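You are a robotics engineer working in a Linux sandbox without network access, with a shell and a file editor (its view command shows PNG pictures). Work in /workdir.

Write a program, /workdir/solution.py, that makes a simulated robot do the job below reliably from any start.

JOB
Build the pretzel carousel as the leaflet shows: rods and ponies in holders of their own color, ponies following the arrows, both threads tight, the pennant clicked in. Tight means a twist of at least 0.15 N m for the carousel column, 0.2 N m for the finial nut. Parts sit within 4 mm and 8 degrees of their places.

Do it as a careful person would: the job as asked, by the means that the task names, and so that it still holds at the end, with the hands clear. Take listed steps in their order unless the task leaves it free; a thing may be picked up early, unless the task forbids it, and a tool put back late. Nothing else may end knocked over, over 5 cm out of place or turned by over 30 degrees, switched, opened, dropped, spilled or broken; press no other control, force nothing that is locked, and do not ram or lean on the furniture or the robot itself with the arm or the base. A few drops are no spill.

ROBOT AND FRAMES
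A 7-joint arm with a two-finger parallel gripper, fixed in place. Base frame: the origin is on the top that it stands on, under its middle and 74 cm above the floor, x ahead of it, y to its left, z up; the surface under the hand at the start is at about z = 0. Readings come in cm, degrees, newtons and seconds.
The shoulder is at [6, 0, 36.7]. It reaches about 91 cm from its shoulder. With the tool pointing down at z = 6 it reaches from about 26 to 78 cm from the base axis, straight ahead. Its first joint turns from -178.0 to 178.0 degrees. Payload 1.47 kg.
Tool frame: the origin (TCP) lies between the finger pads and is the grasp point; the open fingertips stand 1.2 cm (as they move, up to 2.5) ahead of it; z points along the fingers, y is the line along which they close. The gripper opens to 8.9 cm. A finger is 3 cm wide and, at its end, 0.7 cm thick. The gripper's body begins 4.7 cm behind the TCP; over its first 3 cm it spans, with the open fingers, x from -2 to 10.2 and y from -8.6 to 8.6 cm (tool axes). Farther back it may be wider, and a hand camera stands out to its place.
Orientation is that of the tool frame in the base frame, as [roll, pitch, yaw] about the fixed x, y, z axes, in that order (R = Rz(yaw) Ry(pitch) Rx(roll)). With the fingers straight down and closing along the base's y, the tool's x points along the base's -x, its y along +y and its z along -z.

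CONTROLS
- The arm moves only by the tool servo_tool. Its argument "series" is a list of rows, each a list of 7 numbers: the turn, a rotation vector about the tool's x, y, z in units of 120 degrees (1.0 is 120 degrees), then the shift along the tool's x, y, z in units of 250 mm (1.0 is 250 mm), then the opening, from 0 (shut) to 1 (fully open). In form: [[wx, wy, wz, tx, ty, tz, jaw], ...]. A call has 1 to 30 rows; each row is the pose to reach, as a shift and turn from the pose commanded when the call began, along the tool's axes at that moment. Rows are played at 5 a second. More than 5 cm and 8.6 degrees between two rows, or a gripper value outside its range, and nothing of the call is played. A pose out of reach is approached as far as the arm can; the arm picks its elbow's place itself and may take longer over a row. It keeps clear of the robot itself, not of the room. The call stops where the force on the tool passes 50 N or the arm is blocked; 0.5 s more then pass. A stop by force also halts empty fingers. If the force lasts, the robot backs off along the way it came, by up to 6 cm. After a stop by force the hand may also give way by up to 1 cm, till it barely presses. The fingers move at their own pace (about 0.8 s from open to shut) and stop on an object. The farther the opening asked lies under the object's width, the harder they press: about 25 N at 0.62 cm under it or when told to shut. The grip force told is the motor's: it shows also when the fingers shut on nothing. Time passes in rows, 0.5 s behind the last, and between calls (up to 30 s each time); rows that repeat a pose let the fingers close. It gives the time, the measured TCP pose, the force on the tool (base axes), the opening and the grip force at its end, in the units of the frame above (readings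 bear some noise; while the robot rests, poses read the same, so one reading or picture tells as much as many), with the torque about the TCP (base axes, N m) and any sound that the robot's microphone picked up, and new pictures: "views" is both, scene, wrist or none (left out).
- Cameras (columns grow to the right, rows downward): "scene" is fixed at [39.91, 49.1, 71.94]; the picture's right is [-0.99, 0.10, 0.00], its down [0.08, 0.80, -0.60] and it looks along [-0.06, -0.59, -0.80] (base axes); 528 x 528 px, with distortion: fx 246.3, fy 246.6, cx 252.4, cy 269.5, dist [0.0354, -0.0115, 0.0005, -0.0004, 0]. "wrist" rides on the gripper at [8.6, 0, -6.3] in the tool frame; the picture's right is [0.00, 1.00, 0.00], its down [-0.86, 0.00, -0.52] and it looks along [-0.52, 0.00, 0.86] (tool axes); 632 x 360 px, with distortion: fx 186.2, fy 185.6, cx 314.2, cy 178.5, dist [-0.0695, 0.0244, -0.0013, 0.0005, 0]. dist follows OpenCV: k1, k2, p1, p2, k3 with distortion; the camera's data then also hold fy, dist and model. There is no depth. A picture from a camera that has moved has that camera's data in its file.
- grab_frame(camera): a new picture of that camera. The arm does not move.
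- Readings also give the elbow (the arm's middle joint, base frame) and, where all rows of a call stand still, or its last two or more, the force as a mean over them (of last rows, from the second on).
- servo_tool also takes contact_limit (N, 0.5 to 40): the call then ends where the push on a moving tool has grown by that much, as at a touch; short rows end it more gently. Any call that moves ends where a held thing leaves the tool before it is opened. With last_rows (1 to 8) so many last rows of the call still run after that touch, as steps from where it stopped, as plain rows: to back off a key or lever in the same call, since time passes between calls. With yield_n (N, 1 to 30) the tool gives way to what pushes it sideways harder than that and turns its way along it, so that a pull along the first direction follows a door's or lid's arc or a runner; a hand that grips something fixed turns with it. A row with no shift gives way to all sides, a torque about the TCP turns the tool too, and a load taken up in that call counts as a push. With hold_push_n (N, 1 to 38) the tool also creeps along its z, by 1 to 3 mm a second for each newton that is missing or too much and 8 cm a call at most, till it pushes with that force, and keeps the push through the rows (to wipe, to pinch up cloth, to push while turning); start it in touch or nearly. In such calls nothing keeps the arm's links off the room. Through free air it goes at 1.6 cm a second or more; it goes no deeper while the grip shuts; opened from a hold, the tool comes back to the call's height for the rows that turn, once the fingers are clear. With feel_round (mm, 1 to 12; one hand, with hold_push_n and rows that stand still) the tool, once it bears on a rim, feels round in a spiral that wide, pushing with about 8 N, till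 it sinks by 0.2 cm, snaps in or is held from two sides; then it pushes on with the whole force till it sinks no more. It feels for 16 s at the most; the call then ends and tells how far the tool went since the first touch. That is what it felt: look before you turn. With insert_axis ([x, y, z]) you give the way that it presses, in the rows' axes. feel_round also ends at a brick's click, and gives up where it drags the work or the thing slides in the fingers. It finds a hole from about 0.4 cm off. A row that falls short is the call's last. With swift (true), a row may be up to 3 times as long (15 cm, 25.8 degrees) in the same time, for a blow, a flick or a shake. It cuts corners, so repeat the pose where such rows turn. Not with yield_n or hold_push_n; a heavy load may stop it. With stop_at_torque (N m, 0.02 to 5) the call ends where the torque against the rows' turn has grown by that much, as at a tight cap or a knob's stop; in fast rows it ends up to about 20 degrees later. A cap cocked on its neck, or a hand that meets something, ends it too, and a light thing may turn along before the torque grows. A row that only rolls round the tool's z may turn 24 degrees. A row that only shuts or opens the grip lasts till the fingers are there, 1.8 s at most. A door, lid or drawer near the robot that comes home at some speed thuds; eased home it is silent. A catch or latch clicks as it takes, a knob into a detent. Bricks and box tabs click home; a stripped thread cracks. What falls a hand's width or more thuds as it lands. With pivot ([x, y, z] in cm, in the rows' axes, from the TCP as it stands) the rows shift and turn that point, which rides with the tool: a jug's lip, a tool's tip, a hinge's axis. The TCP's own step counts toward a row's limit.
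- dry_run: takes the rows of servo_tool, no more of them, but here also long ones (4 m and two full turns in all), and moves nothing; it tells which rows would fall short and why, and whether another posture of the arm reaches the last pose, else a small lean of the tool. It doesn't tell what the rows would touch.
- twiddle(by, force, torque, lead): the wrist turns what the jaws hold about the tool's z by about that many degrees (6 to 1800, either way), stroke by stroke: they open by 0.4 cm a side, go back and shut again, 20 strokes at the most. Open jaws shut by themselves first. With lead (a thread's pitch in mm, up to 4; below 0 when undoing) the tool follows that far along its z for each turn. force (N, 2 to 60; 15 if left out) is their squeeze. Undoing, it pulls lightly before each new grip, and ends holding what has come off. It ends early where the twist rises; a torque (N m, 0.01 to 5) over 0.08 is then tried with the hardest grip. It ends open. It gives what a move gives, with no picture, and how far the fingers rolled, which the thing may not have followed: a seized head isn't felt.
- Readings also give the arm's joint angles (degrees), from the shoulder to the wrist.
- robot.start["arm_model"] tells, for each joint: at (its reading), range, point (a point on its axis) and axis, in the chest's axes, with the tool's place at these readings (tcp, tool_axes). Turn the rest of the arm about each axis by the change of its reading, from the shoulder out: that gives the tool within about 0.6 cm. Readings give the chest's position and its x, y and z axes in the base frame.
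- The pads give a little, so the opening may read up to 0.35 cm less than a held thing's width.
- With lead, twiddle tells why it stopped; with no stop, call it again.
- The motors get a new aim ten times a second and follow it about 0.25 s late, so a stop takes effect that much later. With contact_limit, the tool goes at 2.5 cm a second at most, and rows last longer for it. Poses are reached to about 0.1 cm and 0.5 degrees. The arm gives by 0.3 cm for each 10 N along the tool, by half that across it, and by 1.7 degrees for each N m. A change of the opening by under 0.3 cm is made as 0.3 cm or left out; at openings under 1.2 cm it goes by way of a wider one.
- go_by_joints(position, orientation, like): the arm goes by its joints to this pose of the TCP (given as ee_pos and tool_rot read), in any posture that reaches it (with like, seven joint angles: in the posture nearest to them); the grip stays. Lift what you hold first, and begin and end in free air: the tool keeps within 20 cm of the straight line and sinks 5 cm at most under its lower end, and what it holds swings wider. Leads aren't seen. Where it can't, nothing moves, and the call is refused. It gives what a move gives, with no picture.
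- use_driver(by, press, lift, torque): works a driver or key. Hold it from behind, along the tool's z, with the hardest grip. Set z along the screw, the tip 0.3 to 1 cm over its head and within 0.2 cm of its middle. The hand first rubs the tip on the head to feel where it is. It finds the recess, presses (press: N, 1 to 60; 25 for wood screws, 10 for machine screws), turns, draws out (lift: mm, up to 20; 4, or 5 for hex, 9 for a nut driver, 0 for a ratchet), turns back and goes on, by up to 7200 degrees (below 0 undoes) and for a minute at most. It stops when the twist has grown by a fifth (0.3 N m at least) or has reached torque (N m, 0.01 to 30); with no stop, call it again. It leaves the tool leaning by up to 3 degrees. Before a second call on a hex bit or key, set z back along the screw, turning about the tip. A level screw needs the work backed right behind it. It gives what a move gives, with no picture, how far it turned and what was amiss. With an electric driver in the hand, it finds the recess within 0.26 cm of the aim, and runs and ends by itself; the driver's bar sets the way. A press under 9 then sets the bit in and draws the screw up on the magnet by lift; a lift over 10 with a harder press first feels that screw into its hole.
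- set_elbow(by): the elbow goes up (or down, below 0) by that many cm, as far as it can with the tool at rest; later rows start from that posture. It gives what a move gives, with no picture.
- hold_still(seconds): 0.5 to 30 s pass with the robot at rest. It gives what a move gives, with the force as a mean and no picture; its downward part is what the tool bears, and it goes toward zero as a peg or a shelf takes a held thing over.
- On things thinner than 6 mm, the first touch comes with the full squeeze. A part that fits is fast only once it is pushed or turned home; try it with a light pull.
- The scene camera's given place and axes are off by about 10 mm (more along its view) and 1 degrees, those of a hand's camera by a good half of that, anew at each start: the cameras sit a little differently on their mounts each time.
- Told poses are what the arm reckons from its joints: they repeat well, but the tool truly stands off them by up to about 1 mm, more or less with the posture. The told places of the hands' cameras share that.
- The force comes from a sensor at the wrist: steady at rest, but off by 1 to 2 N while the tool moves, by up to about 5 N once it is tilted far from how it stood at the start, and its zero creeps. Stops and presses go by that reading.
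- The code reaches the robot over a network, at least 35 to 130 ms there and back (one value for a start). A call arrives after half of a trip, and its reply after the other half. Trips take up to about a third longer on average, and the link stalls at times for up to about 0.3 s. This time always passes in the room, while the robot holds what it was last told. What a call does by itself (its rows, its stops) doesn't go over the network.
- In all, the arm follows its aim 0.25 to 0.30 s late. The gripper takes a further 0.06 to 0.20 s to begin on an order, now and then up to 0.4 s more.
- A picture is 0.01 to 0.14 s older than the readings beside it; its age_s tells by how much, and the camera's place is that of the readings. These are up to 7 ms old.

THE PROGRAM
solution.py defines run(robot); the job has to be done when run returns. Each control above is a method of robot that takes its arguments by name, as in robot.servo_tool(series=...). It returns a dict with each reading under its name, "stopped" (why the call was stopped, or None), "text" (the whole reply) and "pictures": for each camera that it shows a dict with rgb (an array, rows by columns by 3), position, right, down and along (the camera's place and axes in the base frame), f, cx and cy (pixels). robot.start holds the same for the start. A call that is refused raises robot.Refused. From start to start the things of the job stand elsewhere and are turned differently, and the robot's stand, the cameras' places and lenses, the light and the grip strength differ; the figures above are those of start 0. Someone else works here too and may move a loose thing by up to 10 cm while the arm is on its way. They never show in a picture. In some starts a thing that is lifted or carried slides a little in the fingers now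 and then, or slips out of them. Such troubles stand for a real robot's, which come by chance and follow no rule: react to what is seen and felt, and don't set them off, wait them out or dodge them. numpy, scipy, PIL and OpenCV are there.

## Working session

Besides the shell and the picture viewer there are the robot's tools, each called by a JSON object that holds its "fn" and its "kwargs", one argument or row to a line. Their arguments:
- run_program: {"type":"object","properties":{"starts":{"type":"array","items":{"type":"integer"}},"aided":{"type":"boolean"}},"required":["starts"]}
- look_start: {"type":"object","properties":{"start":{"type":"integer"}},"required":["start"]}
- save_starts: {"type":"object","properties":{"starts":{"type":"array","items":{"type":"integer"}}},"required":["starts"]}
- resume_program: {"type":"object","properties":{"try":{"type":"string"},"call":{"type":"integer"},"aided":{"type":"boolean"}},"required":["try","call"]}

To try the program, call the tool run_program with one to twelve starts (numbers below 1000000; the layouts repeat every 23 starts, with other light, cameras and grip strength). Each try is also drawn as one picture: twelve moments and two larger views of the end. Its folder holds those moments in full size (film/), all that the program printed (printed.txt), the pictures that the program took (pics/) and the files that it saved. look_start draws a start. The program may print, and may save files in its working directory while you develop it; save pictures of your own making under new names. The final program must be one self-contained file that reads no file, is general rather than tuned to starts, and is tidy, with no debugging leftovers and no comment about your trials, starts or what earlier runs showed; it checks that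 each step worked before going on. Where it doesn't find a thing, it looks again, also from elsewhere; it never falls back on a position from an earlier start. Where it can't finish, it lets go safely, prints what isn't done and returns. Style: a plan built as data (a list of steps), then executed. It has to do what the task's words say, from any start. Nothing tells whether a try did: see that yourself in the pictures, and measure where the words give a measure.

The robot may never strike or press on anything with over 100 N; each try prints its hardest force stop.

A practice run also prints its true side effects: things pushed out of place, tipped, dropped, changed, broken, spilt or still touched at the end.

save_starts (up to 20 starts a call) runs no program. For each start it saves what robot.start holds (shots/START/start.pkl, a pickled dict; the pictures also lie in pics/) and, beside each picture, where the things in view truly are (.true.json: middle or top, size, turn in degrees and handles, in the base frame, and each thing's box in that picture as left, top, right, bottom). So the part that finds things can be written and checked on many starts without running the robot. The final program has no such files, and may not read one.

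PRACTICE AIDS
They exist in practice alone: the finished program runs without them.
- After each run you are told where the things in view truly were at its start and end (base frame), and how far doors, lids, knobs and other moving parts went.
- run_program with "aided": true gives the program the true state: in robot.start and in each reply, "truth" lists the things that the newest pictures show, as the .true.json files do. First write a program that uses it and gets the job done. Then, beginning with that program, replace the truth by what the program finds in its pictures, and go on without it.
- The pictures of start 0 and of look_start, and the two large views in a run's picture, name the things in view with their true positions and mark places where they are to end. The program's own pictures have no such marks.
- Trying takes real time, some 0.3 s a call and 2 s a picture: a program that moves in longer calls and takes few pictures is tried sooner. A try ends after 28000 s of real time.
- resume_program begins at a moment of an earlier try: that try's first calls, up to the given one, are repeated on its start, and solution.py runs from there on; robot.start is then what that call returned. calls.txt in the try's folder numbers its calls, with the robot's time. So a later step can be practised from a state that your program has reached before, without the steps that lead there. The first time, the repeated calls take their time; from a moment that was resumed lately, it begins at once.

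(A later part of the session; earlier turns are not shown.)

```bash
cd /workdir && cat src/l_eyes.py src/m_plan.py
```

```text
# ---------------------------------------------------------------- looking and finding

ON_THE_TABLE = (1, 1, 0, 0, 0, 5)
NEARLY_KNOWN = (0.4, 0.4, 0.1, 0, 0, 2)
IN_A_HOLDER = (0.25, 0.25, 0.05, 0.2, 0.2, 1.5)
LEANING = (0.2, 0.2, 0.1, 3, 3, 2)
SPINNING = (0.1, 0.1, 0.05, 0, 0, 4)
IN_THE_FINGERS = (0.05, 0.05, 0.5, 0, 0, 0)
WIDE_SEARCH = (9, 7, 4, 2.5, 1.5)
PONY_HEAD = [(1.3, 0, 4.9), (1.6, 0, 5.3), (2.0, 0, 5.0), (1.0, 0, 4.8)]
ARROW_BARBS = [(0.2, -0.32, 0), (0.2, 0.32, 0), (0.35, -0.25, 0), (0.35, 0.25, 0)]


class Eyes:
    """Takes pictures with the hand's camera and keeps the scene in step with them."""

    def __init__(self, mover):
        self.mover, self.arm, self.motion, self.scene = mover, mover.arm, mover.motion, mover.scene
        self.mount = np.eye(4)

    def look(self):
        return View(self.arm.picture(), self.mount, hand_blocks(self.arm.width).moved(self.arm.T), bulk(self.arm.guests))

    def views_of(self, target, distance, side=None, lean=-31):
        """A picture of a point from a free place near the wished one, in a list that is empty where there is none."""
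        load = bulk(self.arm.guests).moved(inv(self.arm.T))
        aims = [CAMERA_PLACE + distance * (CAMERA_LOOK + (0, aside, 0)) / math.hypot(1, aside) for aside in (0, 0.9, -0.9)]
        aims = aims[1:] if load.hides(CAMERA_PLACE, np.array(aims[:1]), 0.2)[0] else aims[:1]
        choices = list(itertools.product(range(0, 360, 20), (-60, -45, -31, -15, 0, 15), aims))
        goals = [hand_pose(target, s, t) @ frame(-aim) for s, t, aim in choices]
        options = [(0.5 * strain + abs(t - lean) / 15 + norm(q - self.arm.joints) / 80
                    + (0 if side is None else abs(wrap(s - side)) / 15), goal, q)
                   for (s, t, _), goal, postures in zip(choices, goals, self.motion.postures(goals))
                   for strain, q in postures]
        hiders = STAND + bulk(thing for thing in self.scene.others() if thing.shape is LEAFLET)
        free = ((goal, q) for _, goal, q in sorted(options, key=lambda option: option[0])
                if not hiders.hides(apply(goal, CAMERA_PLACE), target[None])[0] and self.mover.fits(q))
        return [self.look()] if any(self.mover.go(*place) for place in itertools.islice(free, 4)) else []

    def survey(self, columns, rows, distance):
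        """Pictures that together cover the table."""
        shoulder = self.motion.kin.shoulder * (1, 1, 0)
        spots = [apply(self.scene.table.T, (x, y, 0)) - shoulder for x in columns for y in rows]
        spots = [shoulder + d * np.clip(norm(d), 28, 68) / norm(d) for d in spots]
        views = []
        while spots:
            spots.sort(key=lambda spot: -norm(spot - self.arm.T[:3, 3]))
            views += self.views_of(spots.pop(), distance)
        return views

    def chart(self, views):
        return Chart(self.scene.table, views, STAND + bulk(t for t in self.scene.others() if t.shape is LEAFLET))

    def find(self, thing, chart, rests, near=None):
        """Puts a thing where the chart's views show it best; tells how convincing that is, from 0 to 1."""
        taken = cylinder(11, 0, 8) + bulk(self.scene.others(thing.family()))
        results = []
        for rest in rests:
            for score, pose in chart.search(thing.put(thing.T), rest, taken, near):
                fit = Fit(thing.put(pose), self.scene, ON_THE_TABLE)
                adjust([fit], chart.views, WIDE_SEARCH)
                results.append((score * fit.match, min(score, 1.15 * fit.match), thing.T, rest))
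        _, conviction, pose, rest = max(results, key=lambda result: result[0])
        thing.put(pose, rest=rest)
        return conviction

    def sees(self, thing, views, spread):
        """Fits a thing to the views; tells whether it is there, or gives None where too little of it would show."""
        before, fit = thing.local, Fit(thing, self.scene, spread)
        adjust([fit], views, (6, 4, 2.5, 1.5))
        there = bool(fit.match > 0.42)
        if thing.colour:
            there &= bool(agreement(thing.colour, apply(thing.T, thing.shape.spots[0][1]), views, fit.hiders) > 0.2)
        if fit.count < 12 or not there:
            thing.local = before
        elif thing.rest in thing.shape.rests and not thing.held:
            thing.local = shifted(thing.local, (before - thing.local)[2, 3] * UP)
        return None if fit.count < 12 else there

    def track(self, thing, views):
        """Keeps a thing's pose in step with the views."""
        if self.sees(thing, views, IN_A_HOLDER if thing.host else NEARLY_KNOWN) is False:
            raise Missing(thing)

    def sag(self, thing, views):
        """How much lower than thought the held thing seems to hang, or None."""
        with in_thought([thing]):
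            height = thing.T[2, 3]
            return height - thing.T[2, 3] if self.sees(thing, views, IN_THE_FINGERS) else None

    def hole_offset(self, seat, views):
        """How far the hole in a seat's guide stands to the side of the seat."""
        if not seat.guide:
            return np.zeros(3)
        self.sees(seat.guide, views, SPINNING)
        return min(apply(seat.guide.T, GUIDE_HOLES) - seat_pose(seat)[:3, 3], key=norm) * (1, 1, 0)

    def locate(self, thing, seats=()):
        """Looks for a thing that is not where it was: in the given seats, near its last place, then anywhere."""
        last, rest, views = thing.T, thing.rest, []
        for turn in (0, 90, None):
            side = heading(last[:3, 3] - self.motion.kin.shoulder) + (turn or 0)
            views += (self.survey((-33, 0, 33), (-15, 15), 46) if turn is None else
                      sum((self.views_of(last[:3, 3] * (1, 1, 0), 36, side + s) for s in (-45, 45)), []))
            for seat, turn_there in seats:
                if self.sees(thing.settle(seat, turn_there), views, IN_A_HOLDER):
                    return
            rests = [rest] if thing.guests else thing.shape.rests
            if views and self.find(thing.put(last), self.chart(views), rests, None if turn is None else last[:3, 3]) > 0.5:
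                return
        thing.put(last, rest=rest)
        raise Trouble(f"the {thing} can't be found")

    def take_stock(self, kit):
        """Finds every thing of the kit, looking again from other places while one is missing."""
        self.arm.slide(shifted(self.arm.T, max(0, TALLEST + 8 - self.arm.T[2, 3]) * UP))
        views = []
        for columns, rows, distance in (((-33, 0, 33), (-15, 15), 46), ((-45, -15, 15, 45), (-25, 0, 25), 50)):
            views += self.survey(columns, rows, distance)
            self.scene.table, self.scene.things, missing = Table(views), [], []
            chart = self.chart(views)
            self.find(kit.base, chart, ["upright"])
            self.mount = adjust([Fit(kit.base, self.scene, ON_THE_TABLE)], views, WIDE_SEARCH, self.mount)
            chart = self.chart(views)
            for thing in kit.loose:
                if self.find(thing, chart, [thing.rest]) < 0.5:
                    missing.append(thing)
                    continue
                self.scene.things += thing.family()
                chart = self.chart(views) if thing is kit.leaflet else chart
            if not missing:
                break
        if set(missing) - {kit.peg_block}:
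            raise Trouble("not found: " + ", ".join(map(str, missing)))
        self.scene.explored = True
        return views

    def study(self, kit, views):
        """Looks closely at the holders, so as to settle the camera's mount, all colours and all directions."""
        shoulder, close = self.motion.kin.shoulder, []
        for turn in (0, 40):
            wishes = [(kit.base, (0, 0, BASE_TOP), 26, heading(kit.base.T[:3, 3] - shoulder) + s, -10) for s in (-120, -40, 40, 120)]
            wishes += [(kit.tray, (0, 0, 4), 27, yaw_of(kit.tray.T) + s, 10) for s in (-90, 90)]
            wishes += [(kit.rack, (0, 11.8, 4), 20, yaw_of(kit.rack.T) + 90, 0)]
            for thing, point, distance, side, lean in wishes:
                close += self.views_of(apply(thing.T, point), distance, side + turn, lean)
            self.mount = adjust([Fit(thing, self.scene, ON_THE_TABLE) for thing in (kit.base, kit.guide, kit.canopy)],
                                views + close, (4, 2.5, 1.5, 1.5), self.mount)
            adjust([Fit(thing, self.scene, ON_THE_TABLE) for thing in self.scene.things if not thing.host], views + close)
            if self.read_colours(kit, views + close) & self.read_directions(kit, close):
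                return
        raise Trouble("the colours or directions of the parts can't be made out")

    def read_colours(self, kit, views):
        """Names the colours of parts and holders; tells whether there is a holder for each part."""
        def colour_of(thing, P, colours):
            hiders = STAND + bulk(self.scene.others([thing]))
            return max(colours, key=lambda colour: agreement(colour, apply(thing.T, P), views, hiders))

        for part, colours in [(rod, ROD_COLOURS) for rod in kit.rods] + [(pony, PONY_COLOURS) for pony in kit.ponies]:
            part.colour = colour_of(part, part.shape.spots[0][1], colours)
        rims = [(apply(T, CUP_RIM), ROD_COLOURS) for T in CUPS] + [(apply(T, SLOT_RIM), PONY_COLOURS) for T in SLOTS]
        kit.base.marks = [(colour_of(kit.base, P, colours), P) for P, colours in rims]
        return sorted(part.colour for part in kit.rods + kit.ponies) == sorted(colour for colour, _ in kit.base.marks)

    def read_directions(self, kit, views):
        """Makes out which way the arrows, the ponies and the pennant point; tells whether all of it was plain."""
        half_turn = flat(0, 0, 180)
        lightness = [tones_at(np.concatenate([apply(kit.base.T @ T @ turn, ARROW_BARBS) for T in ARROWS]), views, STAND)[:, 2]
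                     for turn in (np.eye(4), half_turn)]
        margins = [np.mean(lightness[0]) - np.mean(lightness[1])]
        kit.ride = 0 if margins[0] > 0 else 180
        for pony in kit.ponies:
            hiders = STAND + bulk(self.scene.others([pony]))
            ahead, behind = (agreement(pony.colour, apply(T, PONY_HEAD), views, hiders) for T in (pony.T, pony.T @ half_turn))
            pony.local = pony.local if ahead > behind else pony.local @ half_turn
            margins.append(ahead - behind)
        pennant = kit.pennant
        hiders = STAND + bulk(self.scene.others([pennant, kit.rack]))
        flags = {yaw: agreement("green", apply(seat_pose(pennant.seat, yaw) @ PENNANT_SAG, pennant.shape.spots[0][1]), views, hiders)
                 for yaw in range(0, 360, 10)}
        yaw = max(flags, key=flags.get)
        pennant.local = pennant.seat.pose @ flat(0, 0, yaw) @ PENNANT_SAG
        return min(np.abs(margins)) > 0.08


# ---------------------------------------------------------------- choosing grips

# 'path' runs from the tool's pose at the thing by way of the gate, where the load is free, into the open.
Stance = collections.namedtuple("Stance", "path posture turn")
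Move = collections.namedtuple("Move", "cost grip seat stances")

# Costs: of a move that needs no second thought, of a new grip, of shifting the base, of a step that can't be done.
EASY, REGRIP, SHIFT, NO_WAY = 8.0, 4.0, 3.0, 100.0


class Stances:
    """The ways to hold a thing at one place, by grip and turn. They are worked out only as far as they matter."""

    def __init__(self, planner, thing, grips, seat=None, near=None):
        self.motion, self.thing = planner.motion, thing
        self.blocks = planner.scene.obstacles(thing.family())
        self.lift = (seat or thing.seat or Seat(None, None)).lift
        self.spins = bool(seat and seat.spins)
        places = [(turn, seat_pose(seat, turn)) for turn in seat.turns] if seat else [(0, thing.T)]
        known, self.ways = {}, []
        self.index = np.zeros((len(grips), len(places)), int)
        for (i, grip), (j, (turn, T)) in itertools.product(enumerate(grips), enumerate(places)):
            key = (grip.opening, *np.round((T @ grip.pose)[:3].ravel() + 1e-4, 2))
            if key not in known:
                known[key] = len(self.ways)
                self.ways.append((grip, T))
            self.index[i, j] = known[key]
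        self.turns = [turn for turn, _ in places]
        tools = [T @ grip.pose for grip, T in self.ways]
        self.postures = [sorted(((strain + planner.mistrust(tool) + (0 if near is None else norm(q - near) / 150), q)
                                 for strain, q in options), key=lambda option: option[0])
                         for tool, options in zip(tools, self.motion.postures(tools))]
        self.cost = np.array([options[0][0] if options else np.inf for options in self.postures])
        self.cramp, self.paths = {}, {}

    def work_out(self, k):
        """Takes way k one stage further; tells whether it was already worked out in full."""
        if k in self.paths:
            return True
        if k not in self.cramp:
            self.cramp[k] = self.crampedness(*self.ways[k])
        else:
            path = self.way_out(*self.ways[k], self.postures[k][0][1])
            if path:
                self.paths[k] = path
            else:
                del self.postures[k][0]
        self.cost[k] = self.postures[k][0][0] + self.cramp[k] if self.postures[k] else np.inf
        return False

    def crampedness(self, grip, T):
        tool, own = T @ grip.pose, self.thing.shape.blocks.moved(T)
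        fingers = moved_balls(tool, np.r_[finger_balls(grip.opening), finger_balls(grip.width)])
        palm = np.r_[palm_balls(grip.opening), palm_balls(grip.width)]
        finger_gap, palm_gap = self.blocks.gap(fingers), self.blocks.gap(moved_balls(tool, palm))
        if self.spins:
            palm_gap = min(self.blocks.gap(moved_balls(tool @ flat(0, 0, turn), palm)) for turn in range(0, 360, 20)) - 0.6
        palm_gap = min(palm_gap, own.gap(moved_balls(tool, palm)) + 0.2)
        if finger_gap < 0.1 or palm_gap < 0.4 * self.motion.caution:
            return np.inf
        return 2 * max(0, 1 - finger_gap / 0.6) + 2 * max(0, 1 - palm_gap / 1.5)

    def way_out(self, grip, T, q):
        """The path and its last posture, if it is free both for the open hand and for the loaded one."""
        tool = T @ grip.pose
        load = moved_balls(inv(grip.pose), self.thing.shape.balls)
        empty, shut, loaded = hand_balls(grip.opening), hand_balls(grip.width), hand_balls(grip.width, load)
        around = self.blocks + self.thing.shape.blocks.moved(T)
        rise = [shifted(tool, h * UP) for h in np.linspace(0, self.lift, math.ceil(self.lift / 1.2) + 1)]
        outward = (tool[:3, 3] - self.motion.kin.shoulder) * (1, 1, 0)
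        handier = outward / norm(outward) * np.sign(45 - norm(outward))

        def free(posture, riders, margin):
            return (self.motion.spare(posture, padded(empty, margin), around) > 0
                    and self.motion.spare(posture, padded(riders, margin), self.blocks) > 0)

        for direction in (UP, -tool[:3, 2], 0.8 * UP + 0.6 * handier, 0.6 * UP + 0.8 * handier):
            poses = rise + [shifted(rise[-1], s * direction) for s in np.arange(1.2, 20, 1.2)]
            passed = []
            for k, (pose, posture) in enumerate(zip(poses, self.motion.along(q, poses))):
                if not free(posture, loaded if k >= len(rise) else shut, 0.05):
                    break
                passed.append((pose, posture))
                if lowest(pose, loaded) > CRUISE and k >= len(rise) and free(posture, loaded, TRAVEL_MARGIN):
                    break
            if len(passed) < len(rise):
                return None
            for pose, posture in passed[:len(rise) - 1:-1]:
                if free(posture, loaded, TRAVEL_MARGIN):
                    return [tool, rise[-1], pose], posture
        return None

    def best(self):
        """For each grip, its cheapest way so far."""
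        return self.index[np.arange(len(self.index)), self.cost[self.index].argmin(axis=1)]

    def stance(self, i, k):
        return Stance(*self.paths[k], self.turns[list(self.index[i]).index(k)])


def cheapest(grips, seat, *places):
    """The cheapest grip that serves at all the places, or None."""
    while grips:
        ways = [place.best() for place in places]
        total = np.array([grip.cost for grip in grips]) + sum(place.cost[k] for place, k in zip(places, ways))
        i = int(np.argmin(total))
        if not np.isfinite(total[i]):
            break
        if all(place.work_out(k[i]) for place, k in zip(places, ways)):
            return Move(total[i], grips[i], seat, [place.stance(i, k[i]) for place, k in zip(places, ways)])
    return None


@contextlib.contextmanager
def in_thought(things):
    """Lets things be moved in the scene, and puts them back afterwards."""
    before = [(thing.local, thing.host, thing.rest, thing.seat) for thing in things]
    try:
        yield
    finally:
        for thing, state in zip(things, before):
            thing.put(*state)


def grips_for(thing, rest, seat):
    """The grips on a thing that lies that way; where it is to be spun, only those along its axis."""
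    return [grip for grip in thing.shape.rests[rest].grips if grip.pose[2, 2] < -0.999 or not seat.spins]


class Planner:
    """Chooses how to take a thing to its seat, if need be by way of another place."""

    def __init__(self, motion, scene):
        self.motion, self.scene, self.failed = motion, scene, []

    def mistrust(self, tool):
        """Extra cost for a tool pose like one that has led to trouble."""
        return 2 * sum(norm((tool - other)[:3, 3]) < 2 and turn_between(tool, other) < 12 for other in self.failed) ** 2

    def hold(self, thing, grips, seat=None, near=None):
        """How to hold a thing at a seat, or where it is."""
        return cheapest(grips, seat, Stances(self, thing, grips, seat, near))

    def transfer(self, thing, seat, near=None):
        grips = grips_for(thing, thing.rest, seat)
        return cheapest(grips, seat, Stances(self, thing, grips, near=near), Stances(self, thing, grips, seat))

    def stopovers(self, thing, rest):
        """Seats where a thing can be put down for a new grip; each way round counts as one where that matters."""
        if rest != "upright" or not thing.berths:
            return list(itertools.islice(self.scene.spots(thing, self.motion.kin.shoulder, rest), 4))
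        free = [seat for seat in thing.berths if not any(norm(other.T[:3, 3] - seat_pose(seat)[:3, 3]) < 1
                                                         for other in self.scene.others([thing, seat.host]))]
        free.sort(key=lambda seat: abs(norm((seat_pose(seat)[:3, 3] - self.motion.kin.shoulder)[:2]) - 45))
        return free if len(thing.shape.turns) > 1 else [seat._replace(turns=(t,)) for seat in free for t in seat.turns]

    def next_move(self, thing, seat, near=None, stops=2):
        """The first move toward the seat, with a cost for the whole way; None if there is no way."""
        best = self.transfer(thing, seat, near)
        if stops and not best and not (self.hold(thing, grips_for(thing, "upright", seat), seat)
                                       and self.hold(thing, thing.shape.rests[thing.rest].grips)):
            return None
        for rest in ["upright", thing.rest][:min(stops, 1 + (thing.rest != "upright"))]:
            for stopover in self.stopovers(thing, rest):
                if best and best.cost < (EASY if best.seat is seat else EASY + REGRIP):
                    return best
                first = self.transfer(thing, stopover, near)
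                if not first:
                    continue
                with in_thought([thing]):
                    second = self.next_move(thing.settle(stopover, first.stances[1].turn), seat, stops=rest != "upright")
                if second and (not best or max(first.cost, second.cost) + REGRIP < best.cost):
                    best = first._replace(cost=max(first.cost, second.cost) + REGRIP)
        return best

    def put_down(self, thing, grip, seat, near):
        """How to bring a thing that is already in the hand to the seat, or else to any other place."""
        seats = [seat] * (grip.pose[2, 2] < -0.998 or not seat.spins)
        seats += [stopover for rest in dict.fromkeys(["upright", thing.rest]) for stopover in self.stopovers(thing, rest)]
        return next(filter(None, (self.hold(thing, [grip], place, near) for place in seats)), None)

    def toil(self, plan, seats_only=False, enough=np.inf):
        """How much harder than easy the plan would be, as the scene stands."""
        total = 0.0
        with in_thought([step.thing for step in plan]):
            for _, _, thing, seat in plan:
                if total < enough and not seats_only:
                    move = self.next_move(thing, seat)
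                    total += max(0, move.cost - EASY - REGRIP * (move.seat is not seat)) if move else NO_WAY
                elif total < enough and (seat.spins or thing.shape is PONY):
                    move = self.hold(thing, grips_for(thing, "upright", seat), seat)
                    total += max(0, move.cost - EASY / 2) if move else NO_WAY
                thing.settle(seat, seat.turns[0])
        return total

    def better_site(self, base, plan):
        """A seat for the base at which the plan is much easier than where it stands, or None."""
        least = self.toil(plan, seats_only=True) - SHIFT
        sites = [Seat(None, base.T)] + list(itertools.islice(self.scene.spots(base, self.motion.kin.shoulder), 14))
        ranked = []
        for site, turn in itertools.product(sites, (0, 20, -20)):
            if least > 0 and sum(cost < 1 for cost, _ in ranked) < 3:
                with in_thought([base]):
                    base.settle(site, turn)
                    ranked.append((self.toil(plan, True, least), site._replace(turns=(turn,))))
        ranked = [site for cost, site in sorted(ranked, key=lambda rank: int(rank[0])) if cost < least]
        best, least = None, self.toil(plan) - SHIFT if ranked else 0
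        for site in ranked[:4]:
            if least > 0 and self.transfer(base, site):
                with in_thought([base]):
                    base.settle(site, site.turns[0])
                    cost = self.toil(plan, enough=least)
                if cost < least:
                    best, least = site, cost - SHIFT
        return best
```

```bash
cd /workdir && cat src/n_hands.py src/p_kit.py src/q_job.py
```

```text
# ---------------------------------------------------------------- taking and putting

TOUCH = 3.0
BUMP = 7.0


class Hands:
    """Takes things and puts them in their seats, by sight and by touch."""

    def __init__(self, eyes, planner):
        self.eyes, self.planner, self.mover, self.arm = eyes, planner, eyes.mover, eyes.arm
        self.grip, self.sag, self.last_aim, self.way_back = None, None, np.eye(4), []

    def come_down(self, stance, aim):
        """Follows a stance's path down to its gate, toward the tool pose that aim() makes out; gives that pose."""
        tool, gate, clear = stance.path
        self.last_aim = tool
        if not self.mover.go(clear, stance.posture):
            raise NoWay("there is no free way")
        lift, out = (gate - tool)[:3, 3], (clear - gate)[:3, 3]
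        self.way_back = [clear[:3, 3]]
        for offset in (lift + out * np.clip((3.5 - lift[2]) / norm(out), 0, 1), lift):
            goal = aim()
            if norm((goal - tool)[:3, 3]) > 1.2 or turn_between(goal, tool) > 9:
                raise Trouble("things don't stand as planned")
            if not self.arm.slide(shifted(goal, offset), contact_limit=BUMP):
                raise Trouble("something is in the way")
        self.way_back.insert(0, goal[:3, 3] + lift)
        return goal

    def withdraw(self):
        """Goes back the way the hand came; where the arm is in its own way, with the elbow set anew."""
        while self.way_back:
            goal = frame(self.way_back.pop(0), self.arm.asked[:3, :3])
            for rise in (6, -12, None):
                if self.arm.slide(goal, 1.2) or self.arm.reading["stopped"] or not rise:
                    break
                with contextlib.suppress(Trouble):
                    self.arm.call("set_elbow", self.arm.asked, by=rise)

    def enclose(self, thing, grip, stance):
        """Brings the open fingers round a thing."""
        def aim():
            self.eyes.track(thing, [self.eyes.look()])
            return thing.T @ grip.pose

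        self.arm.set_jaws(grip.opening)
        goal = self.come_down(stance, aim)
        if not self.arm.slide(goal, 0.4, contact_limit=TOUCH + 1) and norm((self.arm.T - goal)[:3, 3]) > 0.25:
            raise Trouble(f"the fingers don't get round the {thing}")
        self.grip = grip

    def holds(self):
        return abs(self.arm.width - self.grip.width) < 0.45 and self.arm.reading["gripper_force"] > 3

    def shut(self, thing):
        self.arm.set_jaws(self.grip.width - thing.shape.squeeze)
        if not self.holds():
            raise Missing(thing)

    def take(self, thing, grip, stance):
        self.enclose(thing, grip, stance)
        self.shut(thing)
        off = untwist(inv(self.arm.T) @ thing.T @ grip.pose) * (1, 0, 1, 0, 1, 0)
        thing.put(twist(off) @ inv(grip.pose) @ flat(0, 0, grip.swivel), self.arm, thing.rest, thing.seat)
        self.sag = self.eyes.sag(thing, [self.eyes.look()]) or 0.0
        self.withdraw()
        self.check_hold(thing)

    def check_hold(self, thing, views=()):
        """Makes sure that a thing is still held, and notes how far it has slid in the fingers."""
        if not self.holds():
            raise Missing(thing)
        sag = self.eyes.sag(thing, views) if views else None
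        if sag is not None and abs(sag - self.sag) > 0.3:
            thing.local = inv(self.arm.T) @ shifted(thing.T, (self.sag - sag) * UP)

    def lower(self, thing, seat, stance):
        """Lets the held thing down till it bears in the seat; gives its turn there."""
        turn = min(seat.turns, key=lambda turn: turn_between(seat_pose(seat, turn) @ inv(thing.local), stance.path[0]))

        def aim():
            views = [self.eyes.look()]
            self.check_hold(thing, views)
            if seat.host and seat.host.shape is BASE:
                self.eyes.track(seat.host, views)
            return shifted(seat_pose(seat, turn) @ inv(thing.local), self.eyes.hole_offset(seat, views))

        if seat.host and thing.shape in (GUIDE, CANOPY):
            self.eyes.track(seat.host, self.eyes.views_of(seat.host.T[:3, 3], 38, lean=0))
        self.come_down(stance, aim)
        goal = seat_pose(seat, turn) @ inv(thing.local)
        for push, step in [(TOUCH, 0.25), (TOUCH + 2, 0.1)] + [(None, None)] * 3 * bool(seat.host):
            if push:
                self.arm.slide(shifted(goal, -0.6 * seat.depth * UP), step, contact_limit=push)
            else:
                self.arm.play([np.zeros(6)] * 3, hold_push_n=5, feel_round=4, insert_axis=(-self.arm.T[2, :3]).tolist())
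            self.check_hold(thing)
            if (self.arm.T - goal)[2, 3] < seat.depth / 2:
                break
        if abs((self.arm.T - goal)[2, 3]) > seat.depth / 2:
            raise Trouble(f"the {thing} doesn't go in")
        return turn

    def let_go(self, thing, seat, turn):
        thing.settle(seat, turn)
        self.arm.set_jaws(self.grip.opening)
        self.withdraw()

    def bring(self, thing, seat):
        """Takes a thing to its seat, by way of other places where it needs a new grip. Ends with it still held."""
        for _ in range(4):
            if thing.held:
                move = self.planner.put_down(thing, self.grip._replace(pose=inv(thing.local)), seat, self.arm.joints)
            else:
                move = self.planner.next_move(thing, seat, self.arm.joints)
            if not move:
                break
            if not thing.held:
                self.take(thing, move.grip, move.stances[0])
            turn = self.lower(thing, move.seat, move.stances[-1])
            if move.seat is seat:
                return turn
            self.let_go(thing, move.seat, turn)
        raise NoWay(f"no grip serves for the {thing}")

    def press(self, force, most, done=lambda: False):
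        """Pushes straight down, bit by bit, till done, or till the force or the longest way is reached."""
        start, zero = self.arm.T, self.arm.reading["contact_force"][2]
        step = np.r_[-0.1 * start[2, :3], np.zeros(3)]
        for _ in range(25):
            if done() or self.arm.reading["contact_force"][2] - zero > force or (start - self.arm.T)[2, 3] > most:
                break
            self.arm.play([step, step])

    def wrench(self, thing, enough):
        """Turns the enclosed thing clockwise about its axis till the twist is enough; gives the twist that was felt."""
        def twist_now():
            lever = (self.arm.T - thing.T)[:3, 3] / 100
            return self.arm.reading["torque"][2] + np.cross(lever, self.arm.reading["contact_force"])[2]

        zero, felt = twist_now(), [0.0, 0.0]
        self.shut(thing)
        axis, start = frame(thing.T[:3, 3]), shifted(self.arm.T, -0.1 * UP)
        for angle in range(3, 37, 3):
            self.arm.slide(axis @ flat(0, 0, -angle) @ inv(axis) @ start, turn=1.6)
            felt.append(twist_now() - zero)
            if sorted(felt)[-2] > enough:
                break
        self.arm.set_jaws(self.grip.opening)
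        self.arm.slide(shifted(start, 0.1 * UP))
        return sorted(felt)[-2]


# ---------------------------------------------------------------- the kit and the plan

# Steps of one stage may be taken in any order; 'skill' is the method of Job that carries a step out.
Step = collections.namedtuple("Step", "stage skill thing seat")


class Kit:
    """The things of the job, each in its holder. 'ride' is 0 where the arrows run counter-clockwise, else 180."""

    def __init__(self):
        self.base, self.column, self.guide = Thing("base", BASE), Thing("column", COLUMN), Thing("rod guide", GUIDE)
        self.canopy, self.nut = Thing("canopy", CANOPY), Thing("finial nut", NUT)
        self.rack, self.tray = Thing("rod rack", RACK), Thing("pony tray", TRAY)
        self.leaflet, self.peg_block = Thing("leaflet", LEAFLET), Thing("peg block", PEG_BLOCK)
        sockets = [Seat(self.rack, T, ROUND, 2.6, 1.8) for T in SOCKETS]
        stalls = [Seat(self.tray, T, (0, 180), 1.6, 1.1) for T in STALLS]
        self.rods = [Thing("rod", ROD, "candy", sockets).settle(seat) for seat in sockets]
        self.ponies = [Thing("pony", PONY, "paint", stalls).settle(seat) for seat in stalls]
        socket = Seat(self.rack, PENNANT_SOCKET, ROUND, 1.8, 1.0)
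        self.pennant = Thing("pennant", PENNANT, None, [socket]).settle(socket)
        self.loose = [self.base, self.leaflet, self.canopy, self.rack, self.tray, self.guide, self.peg_block,
                      self.column, self.nut]
        self.ride = 0


def make_plan(kit, shoulder):
    """The leaflet's steps. Rods and ponies go to holders of their own colour, those at a handy distance first."""
    def on_column(height, lift, depth, turns=ROUND, spins=False):
        return Seat(kit.base, flat(0, 0, 0, height), turns, lift, depth, spins)

    def matched(parts, holders):
        for part in sorted(parts, key=lambda part: abs(norm((part.T[:3, 3] - shoulder)[:2]) - 45)):
            yield part, holders.pop([colour for colour, _ in holders].index(part.colour))[1]

    colours = [colour for colour, _ in kit.base.marks]
    cups = [(colour, Seat(kit.base, T, ROUND, 9.3, 1.6, guide=kit.guide)) for colour, T in zip(colours[:6], CUPS)]
    slots = [(colour, Seat(kit.base, T, (kit.ride,), 2.0, 1.1)) for colour, T in zip(colours[6:], SLOTS)]
    return ([Step(2, "screw_on", kit.column, on_column(3.1, 1.8, 0.8, spins=True)),
             Step(3, "seat", kit.guide, on_column(10.4, 10.3, 1.2, GUIDE.turns))]
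            + [Step(4, "seat", rod, seat) for rod, seat in matched(kit.rods, cups)]
            + [Step(5, "seat", pony, seat) for pony, seat in matched(kit.ponies, slots)]
            + [Step(6, "seat", kit.canopy, on_column(13.0, 7.7, 1.2)),
               Step(7, "screw_on", kit.nut, on_column(19.65, 1.0, 0.8, spins=True)),
               Step(8, "click_in", kit.pennant, on_column(20.6, 1.8, 0.9))])


# ---------------------------------------------------------------- the job

THREAD_PITCH = 1.35
TRIES = 6

# For each thread: how far it goes down (cm), the twist at which spinning ends, the one asked for and the one aimed at.
Thread = collections.namedtuple("Thread", "travel snug tight firm")
THREADS = {COLUMN: Thread(0.5, 0.12, 0.15, 0.21), NUT: Thread(0.85, 0.25, 0.2, 0.25)}


class Job:
    """Carries out the plan step by step, checks each step and mends what it can."""

    def __init__(self, robot):
        self.arm, self.kit, self.motion = Arm(robot), Kit(), Motion(robot.start)
        self.scene = Scene(Table([View(picture) for picture in robot.start["pictures"].values()]))
        self.eyes, self.planner = Eyes(Mover(self.arm, self.motion, self.scene)), Planner(self.motion, self.scene)
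        self.hands = Hands(self.eyes, self.planner)

    def prepare(self):
        """Looks the kit over and gives the plan; the base is first shifted where the hand can't get all round it."""
        self.eyes.study(self.kit, self.eyes.take_stock(self.kit))
        plan = make_plan(self.kit, self.motion.kin.shoulder)
        self.motion.caution = 1.3
        site = self.planner.better_site(self.kit.base, plan)
        return [Step(1, "seat", self.kit.base, site)] * bool(site) + plan

    def confirm(self, thing):
        with in_thought([thing] * bool(thing.host)):
            if self.eyes.sees(thing, [self.eyes.look()], LEANING if thing.host else NEARLY_KNOWN) is False:
                raise Missing(thing)

    def seat(self, thing, seat):
        if thing.held or thing.seat is not seat:
            self.hands.let_go(thing, seat, self.hands.bring(thing, seat))
        self.confirm(thing)

    def enclose(self, thing, grips):
        move = self.planner.hold(thing, grips, near=self.arm.joints)
        if not move:
            raise NoWay(f"the {thing} can't be reached")
        self.hands.enclose(thing, move.grip, move.stances[0])

    def screw_on(self, thing, seat):
        thread, grips = THREADS[thing.shape], thing.shape.rests["upright"].grips
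        if thing.held or thing.seat is not seat:
            thing.settle(seat, self.hands.bring(thing, seat))
        else:
            self.enclose(thing, grips_for(thing, "upright", seat))
        start = self.arm.T
        if not any(self.arm.call("twiddle", by=1800, torque=thread.snug, lead=THREAD_PITCH)["stopped"] for _ in range(5)):
            raise Trouble(f"the thread of the {thing} doesn't take")
        drift = (self.arm.T - start)[:3, 3] * (1, 1, 0)
        seat.host.local, thing.local = shifted(seat.host.T, drift), shifted(seat.pose, -thread.travel * UP)
        self.hands.way_back = [p + drift for p in self.hands.way_back]
        self.arm.set_jaws(self.hands.grip.opening)
        widest = max(grip.width for grip in grips)
        if self.hands.grip.width < widest:
            self.hands.withdraw()
            self.enclose(thing, [grip for grip in grips if grip.width == widest])
        else:
            self.arm.slide(frame(self.arm.T[:3, 3], start[:3, :3]))
        felt = self.hands.wrench(thing, thread.firm)
        self.hands.withdraw()
        self.confirm(thing)
        if felt < thread.tight + 0.01:
            raise Trouble(f"the {thing} took a twist of only {felt:.2f} N m")

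    def click_in(self, thing, seat):
        def clicked():
            return self.arm.clicks > before

        before = self.arm.clicks
        if thing.held or thing.seat is not seat:
            turn = self.hands.bring(thing, seat)
            self.hands.press(12, 0.6, clicked)
            self.hands.let_go(thing, seat, turn)
        if not clicked():
            self.enclose(thing, PENNANT_PUSHES)
            self.hands.press(38, 1.5, clicked)
            self.hands.withdraw()
        self.confirm(thing)
        if not clicked():
            raise Trouble(f"the {thing} didn't click")

    def recover(self, step, trouble):
        """Gets the hand free and finds again what has gone astray."""
        thing, lost = step.thing, getattr(trouble, "thing", None)
        if thing.held and not self.hands.holds():
            lost = thing.put(thing.T, None, thing.rest, thing.seat)
        if isinstance(trouble, NoWay):
            self.motion.caution = 0.5
        if not lost:
            self.planner.failed.append(self.hands.last_aim)
        if not thing.held and self.hands.grip and self.arm.asked_width < self.hands.grip.width:
            self.arm.set_jaws(self.hands.grip.opening)
        self.hands.withdraw()
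        if lost:
            seats = [(seat, turn) for seat in (lost.seat, step.seat) if seat and seat.host and lost is thing for turn in seat.turns[:2]]
            if lost.host and not self.eyes.sees(lost.root(), [self.eyes.look()], NEARLY_KNOWN):
                self.eyes.locate(lost.root())
            self.eyes.locate(lost, seats)

    def carry_out(self, step):
        self.motion.caution, self.planner.failed = 1.0, []
        for _ in range(TRIES):
            try:
                getattr(self, step.skill)(step.thing, step.seat)
                print(f"step {step.stage}: the {step.thing} is in place")
                return
            except Trouble as trouble:
                print(f"step {step.stage}: {trouble}")
                self.recover(step, trouble)
        raise Trouble(f"step {step.stage} failed for the {step.thing}")


def run(robot):
    job = Job(robot)
    try:
        for step in job.prepare():
            job.carry_out(step)
    except Trouble as trouble:
        print("not done:", trouble)
```

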